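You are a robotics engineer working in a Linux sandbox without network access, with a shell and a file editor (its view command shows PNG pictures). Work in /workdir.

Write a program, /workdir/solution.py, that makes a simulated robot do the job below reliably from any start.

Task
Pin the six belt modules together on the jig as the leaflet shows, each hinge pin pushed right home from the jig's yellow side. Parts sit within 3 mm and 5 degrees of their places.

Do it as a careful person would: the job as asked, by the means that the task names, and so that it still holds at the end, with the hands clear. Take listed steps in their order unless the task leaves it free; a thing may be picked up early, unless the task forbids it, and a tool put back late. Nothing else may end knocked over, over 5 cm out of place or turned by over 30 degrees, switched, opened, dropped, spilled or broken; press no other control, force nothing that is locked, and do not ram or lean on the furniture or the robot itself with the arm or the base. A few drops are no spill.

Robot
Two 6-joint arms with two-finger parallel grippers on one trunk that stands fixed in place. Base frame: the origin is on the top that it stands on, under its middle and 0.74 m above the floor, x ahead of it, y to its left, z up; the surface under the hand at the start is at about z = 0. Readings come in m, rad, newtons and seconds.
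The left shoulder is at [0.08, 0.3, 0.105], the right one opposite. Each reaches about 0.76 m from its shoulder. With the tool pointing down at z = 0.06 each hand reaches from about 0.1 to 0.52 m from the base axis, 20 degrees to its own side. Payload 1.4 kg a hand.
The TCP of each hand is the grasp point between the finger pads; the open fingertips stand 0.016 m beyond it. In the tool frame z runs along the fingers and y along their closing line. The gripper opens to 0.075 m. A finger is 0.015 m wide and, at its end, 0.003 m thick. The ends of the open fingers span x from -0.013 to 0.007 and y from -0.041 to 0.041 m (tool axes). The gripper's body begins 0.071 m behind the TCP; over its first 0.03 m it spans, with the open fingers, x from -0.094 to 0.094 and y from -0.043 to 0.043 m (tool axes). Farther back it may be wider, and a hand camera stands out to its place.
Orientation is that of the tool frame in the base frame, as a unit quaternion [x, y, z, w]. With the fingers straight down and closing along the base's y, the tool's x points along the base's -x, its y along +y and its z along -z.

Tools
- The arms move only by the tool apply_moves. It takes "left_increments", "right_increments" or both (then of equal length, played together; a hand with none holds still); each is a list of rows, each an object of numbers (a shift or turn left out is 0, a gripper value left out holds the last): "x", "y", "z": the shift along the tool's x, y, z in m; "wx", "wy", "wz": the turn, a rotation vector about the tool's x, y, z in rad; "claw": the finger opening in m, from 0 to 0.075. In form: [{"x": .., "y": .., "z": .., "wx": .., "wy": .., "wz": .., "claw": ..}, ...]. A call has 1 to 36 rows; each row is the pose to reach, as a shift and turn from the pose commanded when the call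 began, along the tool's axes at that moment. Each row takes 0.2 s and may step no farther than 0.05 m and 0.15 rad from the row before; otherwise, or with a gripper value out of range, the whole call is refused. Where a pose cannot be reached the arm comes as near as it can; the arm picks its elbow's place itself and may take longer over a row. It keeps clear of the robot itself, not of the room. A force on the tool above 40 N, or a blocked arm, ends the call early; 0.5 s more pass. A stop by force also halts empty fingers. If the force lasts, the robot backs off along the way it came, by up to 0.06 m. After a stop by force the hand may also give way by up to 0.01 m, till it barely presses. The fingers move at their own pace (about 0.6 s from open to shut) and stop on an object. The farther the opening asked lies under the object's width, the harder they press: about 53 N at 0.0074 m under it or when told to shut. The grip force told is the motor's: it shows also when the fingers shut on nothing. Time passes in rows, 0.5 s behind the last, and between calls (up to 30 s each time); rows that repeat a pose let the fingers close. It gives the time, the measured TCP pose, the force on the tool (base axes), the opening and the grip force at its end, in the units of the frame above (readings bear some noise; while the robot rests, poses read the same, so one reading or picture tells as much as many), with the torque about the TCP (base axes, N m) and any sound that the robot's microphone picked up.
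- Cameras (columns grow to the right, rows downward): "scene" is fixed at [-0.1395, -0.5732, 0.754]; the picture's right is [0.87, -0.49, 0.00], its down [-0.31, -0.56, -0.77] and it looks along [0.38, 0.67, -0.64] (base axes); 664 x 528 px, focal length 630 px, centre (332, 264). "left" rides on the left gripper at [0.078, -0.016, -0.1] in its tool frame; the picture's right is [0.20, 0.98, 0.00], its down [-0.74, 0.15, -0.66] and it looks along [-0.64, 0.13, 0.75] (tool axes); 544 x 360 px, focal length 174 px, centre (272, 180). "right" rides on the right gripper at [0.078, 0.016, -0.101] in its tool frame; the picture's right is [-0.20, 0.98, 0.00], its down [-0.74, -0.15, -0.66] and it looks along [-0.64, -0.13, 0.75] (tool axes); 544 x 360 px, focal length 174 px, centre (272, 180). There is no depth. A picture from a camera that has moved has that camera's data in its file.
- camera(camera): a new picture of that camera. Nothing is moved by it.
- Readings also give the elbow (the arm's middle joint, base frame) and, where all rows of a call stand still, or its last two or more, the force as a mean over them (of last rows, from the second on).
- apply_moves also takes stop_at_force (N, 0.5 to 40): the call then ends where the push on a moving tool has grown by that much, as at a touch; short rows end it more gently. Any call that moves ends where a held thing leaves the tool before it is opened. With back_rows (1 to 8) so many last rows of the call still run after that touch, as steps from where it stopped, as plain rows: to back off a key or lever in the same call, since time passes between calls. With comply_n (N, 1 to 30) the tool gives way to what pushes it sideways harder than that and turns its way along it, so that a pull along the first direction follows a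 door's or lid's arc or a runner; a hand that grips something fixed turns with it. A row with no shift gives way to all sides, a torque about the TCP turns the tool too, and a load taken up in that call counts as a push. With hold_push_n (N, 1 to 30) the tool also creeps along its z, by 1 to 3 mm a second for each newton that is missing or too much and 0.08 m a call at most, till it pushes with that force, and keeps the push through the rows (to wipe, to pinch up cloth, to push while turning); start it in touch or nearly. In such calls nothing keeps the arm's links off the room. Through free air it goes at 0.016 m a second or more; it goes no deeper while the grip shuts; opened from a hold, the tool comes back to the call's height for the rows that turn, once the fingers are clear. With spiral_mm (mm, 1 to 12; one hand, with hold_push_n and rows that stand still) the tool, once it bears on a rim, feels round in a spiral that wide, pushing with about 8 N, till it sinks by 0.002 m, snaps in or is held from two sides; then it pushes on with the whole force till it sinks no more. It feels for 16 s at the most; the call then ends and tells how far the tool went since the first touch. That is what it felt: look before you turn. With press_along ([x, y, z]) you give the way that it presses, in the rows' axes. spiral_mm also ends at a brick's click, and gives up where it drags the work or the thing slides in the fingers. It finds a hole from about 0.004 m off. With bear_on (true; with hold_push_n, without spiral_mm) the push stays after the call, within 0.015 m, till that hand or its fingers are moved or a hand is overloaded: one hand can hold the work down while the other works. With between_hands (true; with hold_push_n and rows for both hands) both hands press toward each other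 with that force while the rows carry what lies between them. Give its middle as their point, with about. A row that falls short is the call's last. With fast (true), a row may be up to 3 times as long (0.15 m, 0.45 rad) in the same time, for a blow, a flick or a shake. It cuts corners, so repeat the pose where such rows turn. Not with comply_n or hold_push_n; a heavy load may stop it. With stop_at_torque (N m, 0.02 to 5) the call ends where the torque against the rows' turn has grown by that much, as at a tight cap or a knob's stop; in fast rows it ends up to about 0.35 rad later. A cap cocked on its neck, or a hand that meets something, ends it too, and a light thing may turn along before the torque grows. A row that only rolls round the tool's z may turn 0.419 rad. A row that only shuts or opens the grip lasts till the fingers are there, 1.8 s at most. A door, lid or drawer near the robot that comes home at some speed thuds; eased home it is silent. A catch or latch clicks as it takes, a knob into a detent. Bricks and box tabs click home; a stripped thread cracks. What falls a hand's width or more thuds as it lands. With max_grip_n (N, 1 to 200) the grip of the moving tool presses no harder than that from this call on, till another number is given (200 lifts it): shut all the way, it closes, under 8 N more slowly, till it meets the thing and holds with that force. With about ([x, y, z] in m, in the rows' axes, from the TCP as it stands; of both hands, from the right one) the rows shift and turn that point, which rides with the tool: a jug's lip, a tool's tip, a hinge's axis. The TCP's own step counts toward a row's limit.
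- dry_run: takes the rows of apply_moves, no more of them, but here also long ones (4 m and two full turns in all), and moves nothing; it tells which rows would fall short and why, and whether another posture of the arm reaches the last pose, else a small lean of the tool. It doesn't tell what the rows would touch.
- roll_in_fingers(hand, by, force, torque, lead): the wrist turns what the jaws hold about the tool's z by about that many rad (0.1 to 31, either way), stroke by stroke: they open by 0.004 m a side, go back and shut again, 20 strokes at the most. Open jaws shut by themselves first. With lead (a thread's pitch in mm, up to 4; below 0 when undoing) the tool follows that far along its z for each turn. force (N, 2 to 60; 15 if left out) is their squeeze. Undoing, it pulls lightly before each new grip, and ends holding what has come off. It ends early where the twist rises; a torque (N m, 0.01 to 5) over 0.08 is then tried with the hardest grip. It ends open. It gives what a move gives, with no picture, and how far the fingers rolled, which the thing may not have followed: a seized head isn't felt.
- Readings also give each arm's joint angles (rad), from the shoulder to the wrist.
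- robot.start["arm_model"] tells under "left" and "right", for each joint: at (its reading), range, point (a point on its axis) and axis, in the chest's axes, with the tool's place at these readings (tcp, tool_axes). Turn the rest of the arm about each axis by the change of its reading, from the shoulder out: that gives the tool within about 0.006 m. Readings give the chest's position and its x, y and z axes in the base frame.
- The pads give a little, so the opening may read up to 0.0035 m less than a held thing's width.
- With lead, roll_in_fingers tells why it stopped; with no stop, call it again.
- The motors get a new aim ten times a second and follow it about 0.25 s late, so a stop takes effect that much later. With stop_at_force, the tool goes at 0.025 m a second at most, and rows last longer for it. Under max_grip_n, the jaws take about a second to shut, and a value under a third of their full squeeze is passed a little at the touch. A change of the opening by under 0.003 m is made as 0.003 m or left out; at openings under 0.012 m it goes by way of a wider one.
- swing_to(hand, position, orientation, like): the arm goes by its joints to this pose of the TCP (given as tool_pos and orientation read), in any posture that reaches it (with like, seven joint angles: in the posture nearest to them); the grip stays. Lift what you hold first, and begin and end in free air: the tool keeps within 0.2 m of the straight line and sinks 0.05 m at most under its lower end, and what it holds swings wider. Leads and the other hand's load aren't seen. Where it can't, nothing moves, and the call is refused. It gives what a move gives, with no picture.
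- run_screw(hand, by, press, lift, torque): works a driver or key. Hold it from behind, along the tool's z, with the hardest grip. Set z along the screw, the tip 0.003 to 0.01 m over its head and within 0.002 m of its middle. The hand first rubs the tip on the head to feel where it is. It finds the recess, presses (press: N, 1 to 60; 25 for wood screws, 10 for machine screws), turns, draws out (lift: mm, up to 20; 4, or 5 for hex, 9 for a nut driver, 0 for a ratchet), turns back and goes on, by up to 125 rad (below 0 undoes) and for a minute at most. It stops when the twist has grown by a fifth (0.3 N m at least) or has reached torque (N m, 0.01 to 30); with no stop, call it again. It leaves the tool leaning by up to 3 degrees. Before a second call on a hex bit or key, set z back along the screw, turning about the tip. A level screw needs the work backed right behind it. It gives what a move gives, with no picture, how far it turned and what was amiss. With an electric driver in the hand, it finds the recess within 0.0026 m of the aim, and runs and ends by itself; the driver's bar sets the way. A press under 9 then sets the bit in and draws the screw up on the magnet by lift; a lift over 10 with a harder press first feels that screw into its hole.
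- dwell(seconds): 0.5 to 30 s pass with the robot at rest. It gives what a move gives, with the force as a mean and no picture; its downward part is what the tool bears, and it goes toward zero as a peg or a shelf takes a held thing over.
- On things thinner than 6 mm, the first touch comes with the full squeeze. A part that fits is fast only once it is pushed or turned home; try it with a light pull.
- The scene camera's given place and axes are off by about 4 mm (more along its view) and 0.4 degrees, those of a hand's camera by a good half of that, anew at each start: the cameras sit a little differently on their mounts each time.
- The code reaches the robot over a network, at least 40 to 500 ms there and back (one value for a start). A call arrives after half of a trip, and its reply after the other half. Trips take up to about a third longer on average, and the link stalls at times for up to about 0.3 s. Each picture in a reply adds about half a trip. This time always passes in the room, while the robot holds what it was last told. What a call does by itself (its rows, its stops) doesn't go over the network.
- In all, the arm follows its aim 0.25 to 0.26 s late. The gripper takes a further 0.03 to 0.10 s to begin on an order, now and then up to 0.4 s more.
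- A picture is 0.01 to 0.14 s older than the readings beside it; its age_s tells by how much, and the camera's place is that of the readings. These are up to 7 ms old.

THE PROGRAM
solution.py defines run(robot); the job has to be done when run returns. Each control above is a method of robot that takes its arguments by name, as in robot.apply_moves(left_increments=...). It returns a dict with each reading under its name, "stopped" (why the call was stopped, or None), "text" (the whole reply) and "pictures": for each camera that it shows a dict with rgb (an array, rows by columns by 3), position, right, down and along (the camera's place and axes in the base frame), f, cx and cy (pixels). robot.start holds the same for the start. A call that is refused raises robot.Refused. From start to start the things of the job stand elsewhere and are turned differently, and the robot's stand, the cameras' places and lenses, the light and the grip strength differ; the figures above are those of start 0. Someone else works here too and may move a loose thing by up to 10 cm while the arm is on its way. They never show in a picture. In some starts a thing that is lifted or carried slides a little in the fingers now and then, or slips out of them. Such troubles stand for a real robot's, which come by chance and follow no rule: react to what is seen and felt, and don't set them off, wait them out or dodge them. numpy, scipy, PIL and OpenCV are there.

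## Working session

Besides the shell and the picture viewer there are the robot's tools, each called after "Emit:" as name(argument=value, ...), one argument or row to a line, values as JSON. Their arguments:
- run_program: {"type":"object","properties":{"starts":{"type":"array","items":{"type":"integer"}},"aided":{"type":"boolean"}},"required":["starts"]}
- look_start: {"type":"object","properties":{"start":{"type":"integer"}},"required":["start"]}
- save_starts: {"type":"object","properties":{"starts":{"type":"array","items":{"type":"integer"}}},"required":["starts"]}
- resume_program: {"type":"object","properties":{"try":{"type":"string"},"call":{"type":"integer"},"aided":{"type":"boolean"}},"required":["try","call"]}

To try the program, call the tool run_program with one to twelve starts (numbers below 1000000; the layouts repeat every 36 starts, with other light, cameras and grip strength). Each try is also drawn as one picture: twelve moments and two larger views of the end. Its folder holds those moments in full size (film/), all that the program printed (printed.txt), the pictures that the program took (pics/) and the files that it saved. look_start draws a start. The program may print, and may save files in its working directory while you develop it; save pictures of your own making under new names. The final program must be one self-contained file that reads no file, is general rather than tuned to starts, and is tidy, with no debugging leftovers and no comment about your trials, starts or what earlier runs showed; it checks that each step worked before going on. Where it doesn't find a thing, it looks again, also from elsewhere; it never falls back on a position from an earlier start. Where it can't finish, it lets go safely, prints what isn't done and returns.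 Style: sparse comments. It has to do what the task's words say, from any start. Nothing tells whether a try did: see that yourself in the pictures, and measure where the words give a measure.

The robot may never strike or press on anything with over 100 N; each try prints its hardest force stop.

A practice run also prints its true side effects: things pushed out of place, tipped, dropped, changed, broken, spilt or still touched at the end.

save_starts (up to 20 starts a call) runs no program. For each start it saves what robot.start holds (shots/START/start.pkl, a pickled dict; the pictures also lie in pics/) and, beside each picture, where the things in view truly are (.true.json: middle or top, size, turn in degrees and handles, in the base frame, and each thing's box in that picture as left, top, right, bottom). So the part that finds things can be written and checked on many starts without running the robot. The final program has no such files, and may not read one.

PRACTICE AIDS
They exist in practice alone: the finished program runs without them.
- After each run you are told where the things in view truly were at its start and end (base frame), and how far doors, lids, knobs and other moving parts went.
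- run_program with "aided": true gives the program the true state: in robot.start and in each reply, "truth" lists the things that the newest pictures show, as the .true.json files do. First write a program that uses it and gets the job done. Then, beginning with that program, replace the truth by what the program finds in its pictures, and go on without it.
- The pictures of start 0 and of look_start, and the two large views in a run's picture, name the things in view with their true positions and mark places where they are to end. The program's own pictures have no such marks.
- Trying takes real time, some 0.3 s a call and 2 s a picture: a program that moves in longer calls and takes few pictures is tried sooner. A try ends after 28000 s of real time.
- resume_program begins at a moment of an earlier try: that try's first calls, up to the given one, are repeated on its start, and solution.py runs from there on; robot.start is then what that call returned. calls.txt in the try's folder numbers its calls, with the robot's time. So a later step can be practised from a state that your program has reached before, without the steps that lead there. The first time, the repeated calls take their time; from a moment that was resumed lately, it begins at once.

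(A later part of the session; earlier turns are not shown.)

```bash
cd /workdir && cat src/g_scene.py
```

```text
# ---------------------------------------------------------------- finding things

def level(x, y, z, yaw=0.0):
    return pose([x, y, z], rot(yaw * Z))


def lookout(heading, reach=0.0):
    return np.array([heading, -.35 + reach, 1.87 - 1.6 * reach, 1.42 + .2 * reach, np.pi / 2, 0])


def seat(number):
    return pose([0, PEGS[number], BELT_HEIGHT])


def head_of(T):
    return carry(T, HEAD_MIDDLE * X)


LYING = spread(20 * MM, .1 * MM, .001, .15)
CRADLED = np.array([1.2 * MM, .7 * MM, .3 * MM, 0, .004, .012])
SEATED = np.array([.4 * MM, .4 * MM, .1 * MM, .003, .003, .012])
HINGED = np.array([2 * MM, .5 * MM, .4 * MM, 0, .01, .015])
PIN_SLOPE = .068                    # of a pin that lies on the table
ENTRY = PIN_HALF - PIN_NECK         # how far a pin is from home when its tip meets the belt
PARKED = lookout(-1.5, .35)


class Scene(World):
    def __init__(self, robot):
        super().__init__()
        self.robot, self.samples = robot, {}
        for hand in SIDE:
            Arm(self, robot, hand)
        shot = robot.start["pictures"]["scene"]
        axes = Rotation.from_matrix(np.stack([shot["right"], shot["down"], shot["along"]], 1)).as_matrix()
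        self.camera = Body(self, None, pose(shot["position"], axes), spread(4 * MM, 6 * MM, .006, .006))
        self.jig, self.rack, self.leaflet = map(self.missing, ("jig", "rack", "leaflet"))
        self.modules = [self.missing(colour) for colour in BELT]
        self.pins = [self.missing(ORANGE) for _ in HINGES]

    def missing(self, kind):
        body = Body(self, kind, pose(), np.zeros(6))
        body.present = False
        return body

    def view(self, arm=None):
        name = arm.hand if arm else "scene"
        picture = self.robot.camera(camera=name)["pictures"][name]
        samples = self.samples.setdefault(name, [])
        samples += [picture["rgb"]][:len(samples) < 4]
        return View(self, arm.camera if arm else self.camera, picture, table_colour(samples))

    def now(self):
        for arm in self.arms:
            arm.assume(*arm.latest)

    def family(self, body):
        return [body] + [b for b in self.bodies if b.parent is body]

    def on_jig(self, parts, y):
        return next((p for p in parts if p.present and p.parent is self.jig and abs(p.value[1, 3] - y) < .015), None)

    def hinge(self, number, out=0.0):
        """The pose of a pin in a hinge, so far short of home."""
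        module = self.on_jig(self.modules, PEGS[number])
        mouth = carry(module.value if module else seat(number), [-BELT_HALF_WIDTH, HINGES[0] - PEGS[0], 0])
        return self.jig.pose @ pose(mouth - (PIN_NECK + out) * X)

    def out(self, pin, number):
        return -carry(inv(self.hinge(number)), pin.place)[0]

    def make_way(self, arm):
        for other in self.arms:
            if other is not arm and norm(other.q - PARKED) > .25:
                other.go(other.route(PARKED, other.width), .25)

    def fit(self, view, body, least=.62, tries=250):
        """Updates the belief from a picture if the body shows in it about where expected."""
        saved = self.save()
        score = Fit(view, self.family(body)).run(tries)
        if score < least:
            self.restore(saved)
        return score >= least

    def best(self, body, guesses, sigma, least=.5, tries=250):
        """Fits the body from several guesses (view, pose) and keeps the best outcome."""
        saved, winner = self.save(), None
        for view, T in guesses:
            view.recall()
            body.put(T, sigma)
            score = Fit(view, self.family(body)).run(tries) * (.85 + .15 * ramp(self.shown(view, body), .1, .7))
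            if score > least:
                least, winner = score, (view, self.save())
            self.restore(saved)
        if winner:
            winner[0].recall()
            self.restore(winner[1])
        return winner and winner[0]

    def confirm(self, body, views, first):
        for view in sorted(views, key=lambda view: -self.shown(view, body)):
            if view is not first and self.shown(view, body) > .4:
                self.fit(view, body, tries=800)

    def shown(self, view, body):
        """The share of a body that a picture should show."""
        view.recall()
        seen = carry(inv(view.camera.pose) @ body.pose, body.shape.points[::10])
        uv = view.pixels(seen)
        return np.mean((seen[:, 2] > .02) & view.inside(uv) & view.at(view.beyond_gripper([body]), uv))

    def blobs(self, views, colour, height, least):
        for view in views:
            view.recall()
            for place, area, table in view.blobs(colour, height, least):
                if table > (.5 if colour == WHITE else .2) and not (self.leaflet.present and self.behind_leaflet(view, place)):
                    yield view, place, area

    def behind_leaflet(self, view, place):
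        sight = place - view.camera.place
        return cast([self.leaflet], view.camera.place, unit(sight)[None])[0][0] < norm(sight)

    def nearest_blobs(self, views, colour, height, least):
        """The nearest patch of each picture, those seen largest first."""
        blobs = [max(found, key=lambda blob: -norm(blob[1] - view.camera.place))
                 for view in views for found in [list(self.blobs([view], colour, height, least))] if found]
        return sorted(blobs, key=lambda blob: norm(blob[1] - blob[0].camera.place) / blob[0].focal ** .5)

    def find_jig(self, views):
        guesses = [(view, level(place[0] + 22 * MM, place[1] + y, 0))
                   for view, place, _ in self.nearest_blobs(views, YELLOW, 12 * MM, 1200 * MM ** 2)[:4] for y in HINGES]
        first = self.best(self.jig, guesses, [12 * MM, 15 * MM, 0, 0, 0, .04], .7, 800)
        if first:
            self.confirm(self.jig, views, first)

    def find_rack(self, views):
        for pin, cradle in zip(self.pins, CRADLES):
            pin.put(pose(cradle), CRADLED, self.rack)
        guesses = [(view, pose(place - cradle - HEAD_MIDDLE * X))
                   for view, place, _ in self.nearest_blobs(views, ORANGE, CRADLES[0, 2], 60 * MM ** 2)[:4] for cradle in CRADLES]
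        first = self.best(self.rack, guesses, [6 * MM, 6 * MM, 0, 0, 0, .04], .7, 600)
        if first:
            self.confirm(self.rack, views, first)
        for pin in self.pins:
            pin.present = self.rack.present

    def find_leaflet(self, views):
        """By its foot: paper above, table in front and beyond the ends."""
        along = np.linspace(-.2, .2, 21)
        paper = [(.41 * z, y, z) for y in along for z in (.006, .014)]
        table = [(x, y, 0) for y in along for x in (-.007, -.02)]
        ends = [[(x, side * y, 0) for y in (.22, .235) for x in (-.005, .003)] for side in (1, -1)]
        sides = [[(.41 * z, side * y, z) for y in (.19, .203) for z in (.01, .03)] for side in (1, -1)]
        parts = [(paper, WHITE, 3), (table, TABLE, 3)] + [(p, TABLE, 1) for p in ends] + [(p, WHITE, 1) for p in sides]
        centre, size = np.array([.42, self.jig.place[1], 0]), np.array([.2, .35, .6])
        for blur, cells in ((3, (41, 29, 17)), (1, (11, 21, 11))):
            grid = centre + size * np.stack(np.meshgrid(*(np.linspace(-1, 1, n) for n in cells)), -1).reshape(-1, 3)
            poses = np.tile(pose(), (len(grid), 1, 1))
            poses[:, :2, 3], poses[:, :3, :3] = grid[:, :2], Rotation.from_rotvec(grid[:, 2:] * Z).as_matrix()
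            sums = np.zeros((len(parts), 2, len(grid)))
            for view in views:
                view.recall()
                free, eye = view.beyond_gripper(), inv(view.camera.pose)
                for total, (points, colour, _) in zip(sums, parts):
                    seen = carry(np.float32(eye @ poses), np.float32(points))
                    uv = view.pixels(seen)
                    weight = (seen[..., 2] > .05) * view.inside(uv) * view.at(free, uv) / np.maximum(norm(seen), .3) ** 2
                    total += (weight * view.at(view.soft(blur), uv, colour)).mean(1), weight.mean(1)
            score = np.average(np.log((sums[:, 0] + .4) / (sums[:, 1] + 1)), 0, [part[2] for part in parts])
            centre, size = grid[score.argmax()], 2.5 * size / np.array(cells) * [1, 2, 1]
        if np.exp(score.max()) > .6:
            self.leaflet.put(level(*centre[:2], 0, centre[2]), np.zeros(6))

    def elbow_room(self, places, but=None):
        """How far places are from the nearest known thing."""
        things = [(b.shape, b.pose) for b in self.bodies if b is not but and not isinstance(b.parent, Arm)]
        return nearness(things, places, .1, table=False)

    def spare(self, place, but=None):
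        return self.elbow_room(np.array([[*place[:2], 12 * MM]]), but)[0] > 8 * MM

    def find_module(self, module, views, near=None):
        """Looks for a module of this colour that isn't accounted for, the nearest first."""
        module.present = False
        blobs = [blob for blob in self.blobs(views, module.kind, 14 * MM, 450 * MM ** 2) if blob[2] < 9000 * MM ** 2]
        blobs.sort(key=lambda blob: norm(blob[1] - (blob[0].camera.place if near is None else near)) / blob[0].focal)
        for view, place, _ in blobs:
            if self.spare(place) and (near is None or norm(place - near) < .15):
                guesses = [(view, level(*place[:2], MODULE_HALF_HEIGHT, yaw)) for yaw in np.arange(6) * np.pi / 6]
                if self.best(module, guesses, LYING * [.4, .4, 1, 1, 1, 1], .63) and self.spare(module.place, module):
                    return True
                module.present = False
        return False

    def stray_heads(self, views):
        """Orange patches that no known pin accounts for, as (view, eye, direction), the closest looks first."""
        heads, sights = [head_of(pin.pose) for pin in self.pins if pin.present], []
        for view, place, _ in self.blobs(views, ORANGE, HEAD_RADIUS, 40 * MM ** 2):
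            eye = view.camera.place
            if all(norm(np.cross(head - eye, unit(place - eye))) > 9 * MM for head in heads):
                sights.append((norm(place - eye) / view.focal, view, eye, unit(place - eye)))
        return [sight[1:] for sight in sorted(sights, key=lambda sight: sight[0])]

    def toppled(self, head, yaw):
        """A pin's pose once its shaft has sunk onto whatever is there; None if it has no room."""
        poses = np.array([pose(head, rot(yaw * Z) @ rot(pitch * Y)) for pitch in np.arange(-.6, 1, .02)]) @ pose(-HEAD_MIDDLE * X)
        things = [(b.shape, b.pose) for b in self.bodies if not isinstance(b.parent, Arm)]
        free = nearness(things, carry(poses, np.outer(np.linspace(-15, 30, 10) * MM, X)), .01).min(1) > 1.7 * MM
        return poses[np.flatnonzero(free)[-1]] if free.any() else None

    def find_pin(self, pin, views):
        """Fixes a head from two pictures, then tries the pin in the cradles, in the hinges and lying any way."""
        pin.present = False
        nests = [(self.rack, self.rack.pose @ pose(cradle), CRADLED) for cradle in CRADLES]
        nests += [(self.jig, self.hinge(n, out), HINGED) for n, y in enumerate(PEGS[:-1]) if self.on_jig(self.modules, y)
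                  for out in np.arange(0, 48, 3) * MM]
        tried = []
        for (first, eye, ray), (second, other_eye, other_ray) in itertools.combinations(self.stray_heads(views)[:8], 2):
            if first is second or norm(np.cross(ray, other_ray)) < .25:
                continue
            near, far, miss = np.linalg.solve(np.c_[ray, -other_ray, unit(np.cross(ray, other_ray))], other_eye - eye)
            head = eye + near * ray + miss / 2 * unit(np.cross(ray, other_ray))
            if abs(miss) > 6 * MM or not -.004 < head[2] < .09 or any(norm(head - place) < 8 * MM for place in tried):
                continue
            tried.append(head)
            guesses = [(*min(nests, key=lambda nest: norm(head_of(nest[1]) - head)), .08)]
            guesses = guesses[:norm(head_of(guesses[0][1]) - head) < 7 * MM]
            for yaw in degrees(0, 350, 10):
                if head[2] < 11 * MM:
                    T = pose([*head[:2], HEAD_RADIUS], rot(yaw * Z) @ rot(PIN_SLOPE * Y)) @ pose(-HEAD_MIDDLE * X)
                    guesses.append((None, T, [2 * MM, 3.5 * MM, .2 * MM, 0, .003, .08], .04))
                if head[2] > 8 * MM and (T := self.toppled(head, yaw)) is not None:
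                    guesses.append((None, T, [2 * MM, 3.5 * MM, 4 * MM, 0, .1, .08], 0))
            saved, least, winner = self.save(), .45, None
            for parent, T, sigma, favour in guesses:
                pin.put(inv(parent.pose) @ T if parent else T, sigma, parent)
                scores = []
                for view in (second, first):
                    view.recall()
                    scores.append(Fit(view, [pin]).run(150))
                if np.mean(scores) + favour > least:
                    least, winner = np.mean(scores) + favour, self.save()
                self.restore(saved)
            log('   pin?', head * 1e3, round(miss * 1e3, 1), round(least, 2), len(guesses))
            if winner:
                self.restore(winner)
                log('   found pin', pin.place * 1e3, pin.pose[:3, 0] * 100, pin.parent and pin.parent.kind)
                return

    def matches(self, view, body):
        """How well the picture bears out a part's colour where it should show; None if too little of it should."""
        v, u = np.nonzero(cv2.erode(view.outline(body), np.ones((3, 3))) & view.beyond_gripper([body]))
        bodies = self.bodies
        _, colour, owner = cast(bodies, view.camera.place, view.rays(np.c_[u, v]))
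        own = (owner == bodies.index(body)) & (colour == body.kind)
        return view.maps[body.kind][v[own], u[own]].mean() if own.sum() > 20 else None

    @property
    def lost(self):
        return [body for body in (self.jig, self.rack, *self.modules, *self.pins) if not body.present]

    def survey(self, views):
        for body, find in ((self.jig, self.find_jig), (self.rack, self.find_rack), (self.leaflet, self.find_leaflet)):
            if self.jig.present != (body is self.jig) and not body.present:
                find(views)
        for parts, find in ((self.modules, self.find_module), (self.pins, self.find_pin)):
            for part in parts:
                if not part.present and self.rack.present:
                    find(part, views)
        self.now()

    def look_around(self, headings, reach=0.0):
        views = []
        for arm in self.arms:
            arm.go(arm.route(lookout(np.clip(arm.q[0], -1, 1)), OPEN), .25, None if arm.load else OPEN)
        for arm in self.arms:
            for heading in headings:
                arm.go(arm.route(lookout(heading, reach), OPEN), .25)
                views.append(self.view(arm))
                Fit(views[-1], arm.fingers).run()
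            arm.go(arm.route(PARKED, OPEN), .25)
        views.append(self.view())
        self.survey(views)
        return views
```

```bash
cd /workdir && cat src/h_plan.py
```

```text
# ---------------------------------------------------------------- ways to hold and to push

FINGERTIP = 14.5 * MM * Z
FINGER_RIM = skin(SHAPES["finger+"].solids[:1], .5 * MM)
ABOVE = 18 * MM                     # at this height over its seat a module clears its neighbours
LET_GO = np.array([22, 28, 34, 38]) * MM    # how far from home a pin may be left to the push


def holding(tip, yaw, tilt=0.0):
    """The tool's pose in a part's axes: the fingertip at a place, turned about the vertical, then about the pads' axis."""
    return pose(tip, rot(yaw * Z) @ DOWN @ rot(tilt * Y)) @ pose(-FINGERTIP)


def raised(T, height):
    return pose(height * Z) @ T


def drawn(T, distance):
    return T @ pose(-distance * Z)


def hover(T):
    return drawn(raised(T, ABOVE), 40 * MM)


def pusher(yaw, half, slope, lean, roll):
    """Shut fingers behind a pin's head, by the half width and the slope of their leading side."""
    slant = max(slope - lean, 0)
    edge = pose([-PIN_HALF - 8 * MM * np.tan(slant), 0, -2 * MM], rot(-lean * Y))
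    return turned(roll * X) @ edge @ holding(-half * X, yaw), 4 * slant ** 2 + .3 * (lean ** 2 + roll ** 2)


def pin_grip(yaw, tilt, depth, head):
    """On a pin's head or its shaft, clear of the cradle's lugs between them; costly if the pads get little of it."""
    grip = holding(np.zeros(3), yaw, tilt)
    grip = raised(grip, -depth - carry(grip, FINGER_RIM)[:, 2].min())
    x, _, z = carry(grip, FINGER_RIM).T
    low, under = x[z < 2.5 * MM], x[z < -2 * MM]
    if head:
        shift = min(PIN_NECK - 1.5 * MM - low.max(), HEAD_MIDDLE - (under.min() + under.max()) / 2)
        under = np.clip(under + shift, -PIN_HALF, PIN_NECK)
    else:
        shift = max(-11 * MM - low.min(), PIN_NECK + 2 * MM - x[z < 7 * MM].min())
    return pose(shift * X) @ grip, tilt ** 2 + 3 * ramp(np.ptp(under), 9 * MM, 3 * MM) ** 2 + .4 * (depth < 6 * MM)


def table_of(choices):
    return tuple(map(np.array, zip(*choices)))


Handling = collections.namedtuple("Handling", "grips prices turns turn_prices shut wide lying yaws")
MODULE = Handling(*table_of((holding([0, 0, -2.5 * MM], yaw, tilt), 2 * tilt ** 2 + abs(np.cos(yaw)))
                            for yaw in degrees(0, 270, 90) for tilt in degrees(-48, 48, 6)),
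                  *table_of([(pose(), 0.0)]), 54 * MM, 71 * MM, pose(MODULE_HALF_HEIGHT * Z), degrees(0, 300, 60))
PIN = Handling(*table_of(pin_grip(yaw, tilt, depth * MM, head) for depth, head in ((7.5, True), (5, True), (7.5, False), (3.8, False))
                         for yaw, most in ((0, 24), (np.pi, 40)) for tilt in degrees(-40, most, 8)),
               *table_of((turned(roll * X), 2 * roll ** 2) for roll in degrees(-60, 60, 20)),
               12 * MM, 24 * MM, pose(4.5 * MM * Z, rot(PIN_SLOPE * Y)), degrees(0, 315, 45))
HANDLING = {WHITE: MODULE, BLUE: MODULE, ORANGE: PIN}
ROLLS = table_of((turned(roll * X), .5 * roll ** 2) for roll in degrees(-70, 70, 10))
PUSHERS = table_of(pusher(yaw, half * MM, slope, lean, roll) for lean in degrees(-30, 40, 10) for roll in degrees(-75, 75, 15)
                   for yaw, half, slope in ((0, 5.8, .73), (np.pi / 2, 2.7, .17), (np.pi, 6, 0), (-np.pi / 2, 2.7, .17)))
OUTLOOKS = table_of((turned(yaw * Z) @ pose(R=DOWN @ rot(tilt * Y)) @ pose([-.02, 0, -.12]), tilt ** 2)
                    for yaw in degrees(0, 330, 30) for tilt in degrees(-40, 40, 20))


# ---------------------------------------------------------------- choosing among them

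def cheapest(costs):
    return costs.min(), np.unravel_index(costs.argmin(), costs.shape)


class Ways:
    """The ways (arm, variant, grip) to pass a row of stations (tool poses, opening), and how awkward each is."""

    def __init__(self, scene, stations, extra, ignore=()):
        self.scene, self.stations, self.rehearsed = scene, stations, set()
        self.costs = np.array([self.rate(arm, ignore) for arm in scene.arms]) + extra if stations else extra

    def rate(self, arm, ignore):
        qs = np.array([joints_for(arm.hand, tools.reshape(-1, 4, 4)) for tools, _ in self.stations])
        spare = np.minimum(slack(qs - arm.bias.value), np.nan_to_num(qs[..., 2]) - .36).min(0)
        good = spare > .025
        room = np.ones((3, len(good)))
        for q, (_, width) in zip(qs[::-1], self.stations[::-1]):
            if good.any():
                room[:, good] = np.minimum(arm.room(q[good], width, ignore=ignore, alone=True), room[:, good])
                good &= (room.T > [2 * MM, .3 * MM, 12 * MM]).all(1)
        cost = 2 * ramp(spare, .15, 0) ** 2 + ramp(room.T, np.array([.025, .003, .06]), 0) ** 2 @ [3, 1, 4]
        return np.where(good, cost, np.inf).reshape(self.stations[0][0].shape[:2])

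    def works(self, way):
        """Asks the robot whether it would go along; if not, the way is struck out."""
        if self.stations and way not in self.rehearsed:
            self.rehearsed.add(way)
            arm = self.scene.arms[way[0]]
            self.scene.make_way(arm)
            first, *rest = (arm.posture(tools[way[1:]]) for tools, _ in self.stations)
            beyond = [q + side * SHIVER[0] for q in rest for side in (0, 1, -1)]
            try:
                arm.route(first, max(width for _, width in self.stations), beyond)
            except Trouble:
                self.costs[way] = np.inf
                log('   refused', arm.hand, way[1:])
        return np.isfinite(self.costs[way])


def settle(chains, patience=80):
    """The cheapest chain of legs that works, as (cost, chain, ways). The Ways of one leg share arm and grip."""
    def choice(chain):
        total, picks = len(chain) - 1, []
        for leg in chain:
            cost, (a, k) = cheapest(sum(ways.costs.min(1) for ways in leg))
            total += cost
            picks += [(a, ways.costs[a, :, k].argmin(), k) for ways in leg]
        return total, chain, picks

    for _ in range(patience * bool(chains)):
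        cost, chain, picks = min(map(choice, chains), key=lambda found: found[0])
        if np.isinf(cost):
            break
        if all(ways.works(way) for ways, way in zip(sum(chain, []), picks)):
            return cost, chain, picks
    return np.inf, None, None


Plan = collections.namedtuple("Plan", "part arm turn grip variant rest")


class Planner:
    def __init__(self, scene):
        self.scene, self.rng, self.unrest = scene, np.random.default_rng(0), 0.0

    def ways(self, stations, extra=0.0, ignore=()):
        ways = Ways(self.scene, stations, extra, ignore)
        ways.costs += self.unrest * self.rng.random(ways.costs.shape[::2])[:, None]
        return ways

    def single(self, stations, extra, ignore=()):
        """The best (cost, arm, number) among tool poses, the nearer to where the arm stands the better."""
        ways = self.ways([(tools[None], width) for tools, width in stations], extra, ignore)
        for costs, arm in zip(ways.costs, self.scene.arms):
            costs += .08 * np.nan_to_num(norm(joints_for(arm.hand, stations[0][0]) - arm.q))
        cost, _, picks = settle([[[ways]]])
        return (cost, self.scene.arms[picks[0][0]], picks[0][2]) if picks else (cost, None, None)

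    def at_rest(self, part, poses, grips, extra=0.0):
        """Ways to take or leave a part at these poses."""
        tools, handling = poses[:, None] @ grips, HANDLING[part.kind]
        return self.ways([(hover(tools), handling.wide), (tools, handling.shut), (tools, handling.wide)], extra, [part])

    def pushing(self, number, out, pins=()):
        home, behind = (self.scene.hinge(number, d) @ PUSHERS[0] for d in (0, out + 5 * MM))
        return self.single([(raised(behind, ABOVE), 0), (behind, 0), (home, 0)], PUSHERS[1], pins)

    def feeding(self, number, grips, prices):
        """Ways to start a pin into its hinge; the variants are where it is let go and how the hand is rolled."""
        tools = ROLLS[0][:, None] @ grips
        front = np.concatenate([self.scene.hinge(number, ENTRY + 5 * MM) @ tools] * len(LET_GO))
        end = np.concatenate([self.scene.hinge(number, out) @ tools for out in LET_GO])
        stations = [(raised(front, ABOVE), 12 * MM), (front, 12 * MM), (drawn(end, 14 * MM), 18 * MM), (end, 18 * MM)]
        return self.ways(stations, (prices[:, None] + ROLLS[1]).reshape(-1, 1))

    def clearings(self, part):
        """Free places on the table among the things of the job, the nearest to the jig first."""
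        scene = self.scene
        ys = [body.place[1] for body in scene.bodies]
        spots = np.array([(x, y, 12 * MM) for x in np.arange(.15, .56, .05) for y in np.arange(min(ys), max(ys), .06)])
        spots = spots[(scene.elbow_room(spots, part) > .06) & (norm(spots - BASES[:, None]).min(0) > .13)]
        return spots[np.argsort(norm(spots - scene.jig.place) - np.minimum(norm(spots - BASES[:, None]).min(0), .25))]

    def carry_plan(self, parts, giving, regrip):
        """Which hand takes which part how: straight to its place, or else to the table for another grip."""
        arms, handling = self.scene.arms, HANDLING[parts[0].kind]
        held = [part for part in parts if part.parent in arms]
        if held:
            grips = inv(held[0].value)[None]
            takings = {held[0]: Ways(self.scene, [], np.where([[[arm is held[0].parent]] for arm in arms], 0, np.inf))}
        else:
            grips, prices = handling.grips, handling.prices + handling.turn_prices[:, None]
            takings = {part: self.at_rest(part, part.pose @ handling.turns, grips, prices) for part in parts}
        takings = {part: ways for part, ways in takings.items() if np.isfinite(ways.costs).any()}
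        onward = giving(handling.grips) if takings and (regrip or not held) else None
        direct = giving(grips) if held else onward
        chains = [[[ways, direct]] for part, ways in takings.items() if part not in regrip]
        cost, chain, picks = settle(chains)
        rests = {}
        if takings and cost > 4:
            part, taking = min(takings.items(), key=lambda item: item[1].costs.min())
            onward, spots = onward or giving(handling.grips), self.clearings(part)
            for batch in np.array_split(spots, len(spots) // 5 + 1):
                for T in (level(*spot[:2], 0, yaw) @ handling.lying for spot in batch for yaw in handling.yaws):
                    putting = self.at_rest(part, raised(T, 3.5 * MM)[None], grips)
                    if np.isfinite(putting.costs.min(1) + taking.costs.min(1)).any():
                        chains.append([[taking, putting], [self.at_rest(part, T[None], handling.grips, handling.prices), onward]])
                        rests[putting] = T
                cost, chain, picks = settle(chains)
                if chain:
                    break
        if not chain:
            raise Trouble("no hand can bring a part to its place")
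        (a, turn, k), (_, variant, _) = picks[:2]
        part, rest = next(part for part, ways in takings.items() if ways is chain[0][0]), rests.get(chain[0][1])
        log('PLAN', part.kind, part.place * 1e3, arms[a].hand, round(cost, 2), 'turn', turn, 'grip', k, 'variant', variant, 'rest', None if rest is None else rest[:3, 3] * 1e3, picks[2:])
        return Plan(part, arms[a], handling.turns[turn], grips[k], variant, rest)


FLIPS = np.array([pose(), turned(np.pi * Z)])
BASES = np.array([OFFSETS[0], OFFSETS[0] * [1, -1, 1]])
```

```bash
cd /workdir && cat src/i_job.py src/y_dev.py src/z_run.py
```

```text
# ---------------------------------------------------------------- the job

HOME = 1.5 * MM


def squared(T, axis):
    """A part's pose in the hand after the pads have centred it and pressed one of its axes into line."""
    turn = np.cross(T[:3, axis], Y * np.sign(T[1, axis]))
    return pose(T[:3, 3] * [1, 0, 1], rot(turn) @ T[:3, :3])


class Job:
    def __init__(self, robot):
        self.scene = Scene(robot)
        self.planner = Planner(self.scene)
        self.arms, self.jig, self.rack = self.scene.arms, self.scene.jig, self.scene.rack
        self.unsure = set()     # parts whose pose between the pads is not to be trusted

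    def travel(self, arm, T, claw=None):
        self.scene.make_way(arm)
        arm.travel(T, claw)

    # -- looking

    def look(self, arm, *needed):
        """Takes a picture and fits the load, the fixtures in view and the bodies that have to be seen."""
        scene = self.scene
        view = scene.view(arm)
        if arm.load:
            self.check_load(arm, view)
        for body in dict.fromkeys((self.jig, self.rack, *needed)):
            if (body in needed or scene.shown(view, body) > .3) and not scene.fit(view, body) and body in needed:
                arm.play.doubt(2 * PLAY)
                if not scene.fit(view, body, .45, 1000):
                    body.present = body in (self.jig, self.rack)
                    raise Trouble("something is not where it was")
        return view

    def check_load(self, arm, view):
        """Follows a part that has slid between the pads."""
        scene, load = self.scene, arm.load
        if arm.width < MM:
            raise Trouble("a part slipped out of the fingers")
        least = .35 if load.kind == ORANGE else .5
        marks = np.array([HEAD_MIDDLE * X, PIN_NECK * X]) if load.kind == ORANGE else load.shape.corners
        saved, before = scene.save(), view.project(carry(load.pose, marks))
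        across = abs(load.value[1, :3])
        load.doubt(np.r_[4 * MM * (1 - across), .15 * across])
        found = scene.fit(view, load, least, 800)
        slid = norm(view.project(carry(load.pose, marks)) - before).mean()
        log('   load', found, round(slid, 2))
        if found and slid < 2.2:
            scene.restore(saved)
            if load.kind != ORANGE:
                scene.fit(view, load, least, 0)
        elif load not in self.unsure and (load.kind == ORANGE or not found):
            self.unsure.add(load)
            raise Trouble("a part is not in the fingers as it was")

    def aim(self, arm, target, body, tolerance, turn=.012, point=np.zeros(3)):
        """Brings a point of the tool to where it is at a pose that depends on what is seen."""
        for _ in range(6):
            arm.slide(target(), settle=True)
            view = self.look(arm, body)
            miss = gap(arm.pose @ pose(point), target() @ pose(point))
            log('   miss', miss * 1e3)
            if (abs(miss[:3]) < tolerance).all() and norm(miss[3:]) < turn:
                break
        return view

    def observe(self, place, earlier=()):
        """A hand's picture of a place from close by, from another side than the earlier eyes."""
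        tools, prices = pose(place) @ OUTLOOKS[0], OUTLOOKS[1]
        for eye in earlier:
            prices = prices + 3 * ramp(norm(carry(tools, MOUNT[:3, 3]) - eye), .14, .04)
        _, arm, k = self.planner.single([(tools, OPEN)], prices)
        if arm is None:
            raise Trouble("no hand can look there")
        self.travel(arm, tools[k], None if arm.load else OPEN)
        return self.look(arm)

    # -- taking and leaving

    def take(self, plan):
        part, arm, handling = plan.part, plan.arm, HANDLING[plan.part.kind]
        anchor, is_pin = part.parent or part, part.kind == ORANGE

        def tool():
            return part.pose @ plan.turn @ plan.grip

        def check(view):
            if is_pin and (self.scene.matches(view, part) or 1) < .5:
                part.present = False
                raise Trouble("a pin is not where it was")

        if not part.parent:
            part.doubt(spread(2 * MM, 0, 0, .02))
        self.travel(arm, hover(tool()), handling.wide)
        check(self.look(arm, anchor))
        if is_pin:
            check(self.aim(arm, lambda: drawn(tool(), 18 * MM), anchor, 1.5 * MM, .02))
        else:
            self.aim(arm, lambda: raised(tool(), ABOVE), anchor, 3 * MM, .04)
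        arm.slide(tool(), speed=.03 if is_pin else .06)
        short = norm(arm.trim(tool(), .8 * MM if is_pin else 1.5 * MM, 3))
        if short > 5 * MM:
            part.present = False
            raise Trouble("the fingers met something beside a part")
        if is_pin:
            check(self.look(arm, anchor))
        log('   at part', gap(arm.pose, tool()) * 1e3)
        self.close_on(part, arm, plan)
        arm.slide(raised(arm.pose, ABOVE), hover(arm.pose))
        self.look(arm)

    def close_on(self, part, arm, plan):
        before, axis = arm.pose, abs(plan.grip[:2, 1]).argmax()
        width, sigma = 55.2 * MM, np.r_[1.5 * MM - 1.1 * MM * np.eye(3)[axis], .006 + .024 * np.eye(3)[axis]]
        if part.kind == ORANGE:
            width = 12 * MM if carry(plan.grip, FINGERTIP)[0] < PIN_NECK else 5.4 * MM
            sigma = [.8 * MM, .2 * MM, .8 * MM, 0, .01, .004]
        arm.grip(0.0)
        log('   width', arm.width)
        if not width - 3.8 * MM < arm.width < width:
            part.present = False
            raise Trouble("the fingers did not close on the part")
        self.unsure.discard(part)
        if part.kind == ORANGE and not part.parent and head_of(part.pose)[2] > 7.5 * MM:
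            self.unsure.add(part)
        part.put(squared(inv(nudged(before, gap(before, arm.pose) / 2)) @ part.pose @ plan.turn, axis), sigma, arm)

    def release(self, arm, part, T, sigma, parent=None):
        here = arm.pose
        part.put(T, sigma, parent)
        self.unsure.discard(part)
        arm.grip(min(arm.width + 14 * MM, 68 * MM))
        arm.slide(raised(here, ABOVE), hover(here))

    def set_down(self, arm, part, rest):
        self.travel(arm, hover(rest @ inv(part.value)))
        self.look(arm)
        tool = raised(rest @ inv(part.value), -MM)
        tips = np.vstack([(FINGER_RIM + 6 * MM * Y) * [1, side, 1] for side in (1, -1)])
        tool = raised(tool, max(.5 * MM - carry(tool, tips)[:, 2].min(), 0))
        arm.slide(raised(tool, ABOVE), tool, speed=.04)
        arm.trim(tool, [1, 1, MM], 2)
        self.release(arm, part, rest, [3 * MM, 5 * MM, .1 * MM, .001, .002, .08])

    def bring(self, parts, giving):
        """Takes one of the parts in hand; gives the plan, or None if the part went to the table for another grip."""
        plan = self.planner.carry_plan(parts, giving, self.unsure)
        if plan.part.parent is not plan.arm:
            self.take(plan)
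            if plan.rest is None and plan.part in self.unsure:
                return None
        if plan.rest is None:
            return plan
        self.set_down(plan.arm, plan.part, plan.rest)

    # -- modules

    def place_module(self, number, failures):
        loose = [m for m in self.scene.modules if m.kind == BELT[number] and m.present and m.parent is not self.jig]
        if not loose:
            raise Trouble("no module of this kind is to be seen")
        goals = self.jig.pose @ seat(number) @ FLIPS
        plan = self.bring(loose, lambda grips: self.planner.at_rest(loose[0], goals, grips))
        if plan:
            self.seat_module(plan.arm, plan.part, number, FLIPS[plan.variant])

    def seat_module(self, arm, module, number, flip):
        def target(height, aside=0.0):
            return self.jig.pose @ pose([aside, 0, height]) @ seat(number) @ flip @ inv(module.value)

        self.travel(arm, hover(target(0)))
        self.look(arm, self.jig)
        for aside in np.array([0, 0, .8, -.8]) * MM:
            self.aim(arm, lambda: target(ABOVE, aside), self.jig, np.array([.45, .7, 1.2]) * MM)
            for height, allowed in ((10 * MM, 3 * MM), (-1.5 * MM, 2.5 * MM)):
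                arm.slide(target(height, aside), speed=.02)
                short = -arm.trim(target(height, aside), [1, 1, allowed], 2)[2]
                log('   seat', height, gap(arm.pose, target(height)) * 1e3)
                if short > allowed:
                    break
            else:
                self.release(arm, module, seat(number), SEATED, self.jig)
                return self.check_seat(self.look(arm, self.jig), module, number)
            arm.slide(target(ABOVE, aside))
            module.doubt(spread(MM, MM, .015, .015))
            self.look(arm, self.jig)
        self.unsure.add(module)
        raise Trouble("a module does not go down on its peg")

    def check_seat(self, view, module, number):
        saved = self.scene.save()
        module.doubt(spread(2 * MM, 3 * MM, .08, .05))
        found = self.scene.fit(view, module, .5, 600)
        off = gap(seat(number), module.value)
        log('   seated', found, off * 1e3)
        if not found or norm(off[:3]) > 4 * MM or norm(off[3:]) > .11:
            module.put(module.pose, spread(MM, MM, .03, .03))
            module.present = found
            raise Trouble("a module does not sit on its peg")
        self.scene.restore(saved)

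    # -- pins

    def pin_hinge(self, number, failures):
        scene, planner = self.scene, self.planner
        pin = scene.on_jig(scene.pins, HINGES[number])
        if pin is None:
            loose = [p for p in scene.pins if p.present and p.parent is not self.jig]
            if not loose:
                raise Trouble("no pin is to be seen")
            prices = np.array([15 * out + planner.pushing(number, out)[0] / 2 for out in LET_GO])
            plan = self.bring(loose, lambda grips: planner.feeding(number, grips, prices))
            if not plan:
                return
            pin, (depth, roll) = plan.part, divmod(plan.variant, len(ROLLS[0]))
            self.feed_pin(plan.arm, pin, number, ROLLS[0][roll], LET_GO[depth])
        self.push_pin(pin, number, failures)

    def feed_pin(self, arm, pin, number, roll, depth):
        scene = self.scene

        def target(out, aside=np.zeros(3)):
            return pose(aside) @ scene.hinge(number, out) @ roll @ inv(pin.value)

        self.travel(arm, raised(target(ENTRY + 5 * MM), ABOVE))
        self.look(arm, self.jig)
        for aside in np.array([(0, 0, 0), (0, 0, 0), (0, 0, 1.8), (0, 0, -1.8)]) * MM:
            self.aim(arm, lambda: target(ENTRY + 5 * MM, aside), self.jig, np.array([1.5, .7, .7]) * MM, .015, carry(pin.value, PIN_HALF * X))
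            with contextlib.suppress(Trouble):
                for out in np.linspace(ENTRY + MM, depth, round((ENTRY - depth) / (4 * MM)) + 1):
                    arm.inch(target(out, aside))
                    log('   fed', round(out * 1e3), gap(pin.pose @ pose(PIN_HALF * X), scene.hinge(number, out) @ pose(PIN_HALF * X))[:3] * 1e3)
                    if scene.out(pin, number) > out + 4 * MM:
                        break
                self.look(arm, self.jig)
            log('   fed to', scene.out(pin, number) * 1e3)
            if arm.width > MM and scene.out(pin, number) < 42 * MM:
                here, out = arm.pose, scene.out(pin, number)
                pin.put(inv(self.jig.pose) @ scene.hinge(number, out), HINGED, self.jig)
                self.unsure.discard(pin)
                arm.grip(max(arm.width + 8 * MM, 14 * MM))
                arm.slide(drawn(here, 14 * MM), raised(drawn(here, 14 * MM), 20 * MM))
                return self.check_pin(self.look(arm, self.jig), pin, number)
            arm.slide(pose((scene.out(pin, number) - ENTRY - 6 * MM) * self.jig.pose[:3, 0]) @ arm.pose, speed=.03)
            if pin in self.unsure:
                break
        self.unsure.add(pin)
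        raise Trouble("a pin does not find its hole")

    def check_pin(self, view, pin, number):
        """Measures how far a pin stands out of its hinge."""
        scene = self.scene
        pin.doubt([3 * MM, 0, 0, 0, 0, 0])
        scene.fit(view, pin, .3, 400)
        match = scene.matches(view, pin)
        log('   pin out', scene.out(pin, number) * 1e3, match, gap(scene.hinge(number, scene.out(pin, number)), pin.pose) * 1e3)
        if match is not None and match < .5:
            pin.present = False
            raise Trouble("a pin is not in its hinge")

    def push_pin(self, pin, number, failures):
        scene = self.scene
        cost, arm, k = self.planner.pushing(number, scene.out(pin, number), [pin])
        if arm is None:
            raise Trouble("no hand can get behind a pin")
        log('PUSH', number, arm.hand, round(cost, 2), 'lean', k // 44 * 10 - 30, 'roll', k // 4 % 11 * 15 - 75, 'yaw', k % 4 * 90)
        start = scene.out(pin, number) + 5 * MM

        def tool(out):
            return scene.hinge(number, out) @ PUSHERS[0][k]

        self.travel(arm, raised(tool(start), ABOVE), 0.0)
        self.look(arm, self.jig)
        self.aim(arm, lambda: tool(start), self.jig, 1.2 * MM, .03)
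        for out in np.linspace(start, 0, int(start / (4 * MM)) + 2)[1:]:
            arm.inch(tool(out))
        log('   pushed', gap(arm.pose, tool(0)) * 1e3)
        arm.press(arm.pose, min(8 + 5 * failures, 25) * self.jig.pose[:3, 0])
        out = max(gap(arm.pose, tool(0))[:3] @ self.jig.pose[:3, 0], 0)
        pin.put(inv(self.jig.pose) @ scene.hinge(number, out), HINGED, self.jig)
        back = tool(out + 5 * MM)
        arm.slide(back, raised(back, ABOVE), raised(back, 2 * ABOVE))
        arm.grip(45 * MM)
        self.check_pin(self.look(arm, self.jig), pin, number)
        if scene.out(pin, number) > HOME:
            raise Trouble("a pin does not go home")

    # -- the whole

    def todo(self):
        """The open steps, in the leaflet's order; pins only once all modules are on."""
        scene = self.scene
        steps = [(f"module {n + 1} is not on the jig", self.place_module, n)
                 for n, y in enumerate(PEGS) if not scene.on_jig(scene.modules, y)]
        unfinished = bool(steps)
        for n in np.argsort([norm(carry(self.jig.pose, y * Y) - BASES).min() for y in HINGES]):
            pin = scene.on_jig(scene.pins, HINGES[n])
            if unfinished or pin is None or scene.out(pin, n) > HOME:
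                steps.append((f"pin {n + 1} is not home", None if unfinished else self.pin_hinge, n))
        return steps

    def inspect(self):
        """Looks over every module on the jig and every pin in it."""
        scene = self.scene
        for numbers in ((0, 1), (2, 3), (4, 5)):
            view = self.observe(carry(self.jig.pose, seat(numbers[0])[:3, 3] - [.01, HINGES[1] / 2, 0]))
            for n in numbers:
                if module := scene.on_jig(scene.modules, PEGS[n]):
                    self.check_seat(view, module, n)
                if n < len(HINGES) and (pin := scene.on_jig(scene.pins, HINGES[n])):
                    self.check_pin(view, pin, n)

    def back_off(self, arm):
        """Takes a hand out of the work."""
        for _ in range(3):
            if arm.pose[2, 3] > .085:
                return
            with contextlib.suppress(Trouble):
                if not arm.load and arm.width > MM:
                    arm.grip(min(arm.width + 9 * MM, OPEN))
                arm.slide(drawn(arm.pose, 10 * MM), raised(drawn(arm.pose, 10 * MM), .09 - arm.pose[2, 3]))

    def recover(self):
        for arm in self.arms:
            if (part := arm.load) and arm.width < MM:
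                self.unsure.discard(part)
                part.put(part.pose, np.zeros(6))
                part.present = False
            self.back_off(arm)
        self.search()

    def examine(self, place):
        views = [self.observe(place)]
        if any(not pin.present for pin in self.scene.pins):
            views += [self.observe(place, [views[0].camera.place]), self.scene.view()]
        self.scene.survey(views)

    def search(self):
        """Looks for whatever has gone astray: first where it last was, then all around."""
        scene = self.scene
        for part in scene.lost:
            if part.kind in HANDLING and part.place.any() and not part.present:
                with contextlib.suppress(Trouble):
                    self.examine(part.place * [1, 1, .3])
        for headings, reach in (((1.25, .5, -.25, -1.), 0.0), ((1.6, .9, .1, -.6, -1.4), .3)):
            if scene.lost:
                views = scene.look_around(headings, reach)
                for _, eye, ray in scene.stray_heads(views)[:2]:
                    if any(not pin.present for pin in scene.pins) and self.rack.present:
                        scene.now()
                        with contextlib.suppress(Trouble):
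                            self.examine(eye + ray * (.02 - eye[2]) / ray[2])
                scene.now()

    def start(self):
        for arm in self.arms:
            arm.go([arm.q - [0, .15, 0, 0, 0, 0], lookout(arm.q[0])])
        self.search()
        if not (self.jig.present and self.rack.present):
            raise Trouble("the jig or the pin rack is not to be seen")

    def work(self):
        self.start()
        attempts, failures = collections.Counter(), collections.Counter()
        while True:
            steps = [step for step in self.todo() if step[1] and attempts[step[0]] < 10]
            name, step, number = steps[0] if steps else ("inspection", None, None)
            checkpoint(self, name)
            attempts[name] += 1
            self.planner.unrest = .4 * failures[name]
            try:
                if step:
                    step(number, failures[name])
                elif attempts[name] > 3:
                    break
                else:
                    self.inspect()
                    if not any(step[1] and attempts[step[0]] < 10 for step in self.todo()):
                        break
            except Trouble as why:
                log('TROUBLE', name, why)
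                failures[name] += 1
                with contextlib.suppress(Trouble):
                    self.recover()
        for arm in self.arms:
            arm.go(arm.route(PARKED, arm.width), .25)


# ---- development only
import pickle, time as _time
np.set_printoptions(precision=1, suppress=True, linewidth=220)
USUAL = {h + k for h in SIDE for k in ('_tool_pos', '_width', '_orientation', '_joint angles', '_finger_force', '_elbow', '_torque', '_wrist_force', '_mean force', " joints allow a turn about the tool's z of")} | {'chest position', 'chest axes', 'truth', 'text', 'pictures', 'stopped', 'arm_model', 'taken', 'clock'}
class Recorder:
    def __init__(s, robot):
        s.robot, s.log, s.Refused = robot, [], robot.Refused
        s.start = robot.start; s.truth = robot.start.get('truth'); s.keep('start', {}, robot.start)
    def keep(s, name, k, r):
        r = dict(r)
        if r.get('truth'): s.truth = r['truth']
        if 'pictures' in r: r['pictures'] = {c: {**p, 'rgb': cv2.imencode('.png', p['rgb'])[1]} for c, p in r['pictures'].items()}
        s.log.append((name, k, r))
        if name != 'dry_run' and (r.get('stopped') or set(r) - USUAL): log('   !!', len(s.log) - 1 + s.offset, name, r.get('stopped'), {k: r[k] for k in set(r) - USUAL})
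    def __getattr__(s, name):
        def call(**k):
            r = getattr(s.robot, name)(**k); s.keep(name, k, r); return r
        return call
    def dump(s): pickle.dump(s.log, open('log.pkl', 'wb')); open('log.txt', 'w').write('\n'.join(LOG) + '\n')

def state_of(sc):
    ids = {id(x): i for i, x in enumerate(sc.unknowns + sc.arms)}
    return dict(cov=sc.cov.astype(np.float64), u=[(u.value, getattr(u, 'present', None), ids.get(id(getattr(u, 'parent', None)))) for u in sc.unknowns],
                arms=[(a.read, a.width, a.command, a.latest) for a in sc.arms], table={k: table_colour(v) for k, v in sc.samples.items()})
def set_state(sc, st):
    L = sc.unknowns + sc.arms; sc.cov = st['cov'].copy()
    for u, (v, p, par) in zip(sc.unknowns, st['u']):
        u.value = v
        if p is not None: u.present = p; u.parent = None if par is None else L[par]
    for a, s in zip(sc.arms, st['arms']): a.read, a.width, a.command, a.latest = s
    sc.samples = {k: [np.tile(v, (100, 100, 1))] * 4 for k, v in st['table'].items()}
_view = Scene.view
def _v(sc, arm=None):
    st = state_of(sc); v = _view(sc, arm)
    if hasattr(sc.robot, 'log') and isinstance(sc.robot, Recorder):
        sc.robot.log[-1][1]['state'] = st; v.n = len(sc.robot.log) - 1 + sc.robot.offset
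    return v
Scene.view = _v
Recorder.offset = 0
_fit = Scene.fit
def _f(sc, view, body, *a, **k):
    ok = _fit(sc, view, body, *a, **k); f = Fit.last
    log(f'      [{getattr(view, "n", "")}] {body.kind} {"ok" if ok else "FAIL"} e{f.edge_score:.2f} c{f.colour_score:.2f} n{f.length:.0f}', f.step[view.camera.parent.play.slot] * 1e3 if view.camera.parent and body.parent is None else '')
    return ok
Scene.fit = _f
_run = Fit.run
def _r(f, *a, **k):
    Fit.last = f; return _run(f, *a, **k)
Fit.run = _r
LOG = []
def log(*a):
    LOG.append(' '.join(map(str, a)))
def checkpoint(job, name):
    r = job.scene.robot; n = len(r.log) - 1 + r.offset
    pickle.dump((n, state_of(job.scene)), open(f'ck_{n}.pkl', 'wb')); log('CHECKPOINT', name, n)
def resumed(robot, run, name):
    log = pickle.load(open(f'/workdir/runs/{run}/log.pkl', 'rb'))
    start = dict(log[0][2]); start['pictures'] = {c: {**p, 'rgb': cv2.imdecode(p['rgb'], 1)} for c, p in start['pictures'].items()}
    n, st = pickle.load(open(f'/workdir/runs/{run}/ck_{name}.pkl', 'rb'))[:2]
    class R:
        def __getattr__(s, k): return getattr(robot, k)
    r = R(); r.start = start
    rec = Recorder(r); rec.offset = n
    job = Job(rec); set_state(job.scene, st)
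    return rec, job

RESUME = None
def run(robot):
    if RESUME: robot, job = resumed(robot, *RESUME)
    else: robot = Recorder(robot); job = Job(robot)
    try:
        if RESUME: job.start = lambda: None
        job.work()
        print('left:', len(job.todo()), 'troubles', sum(l.startswith('TROUBLE') for l in LOG))
    finally: robot.dump()
```

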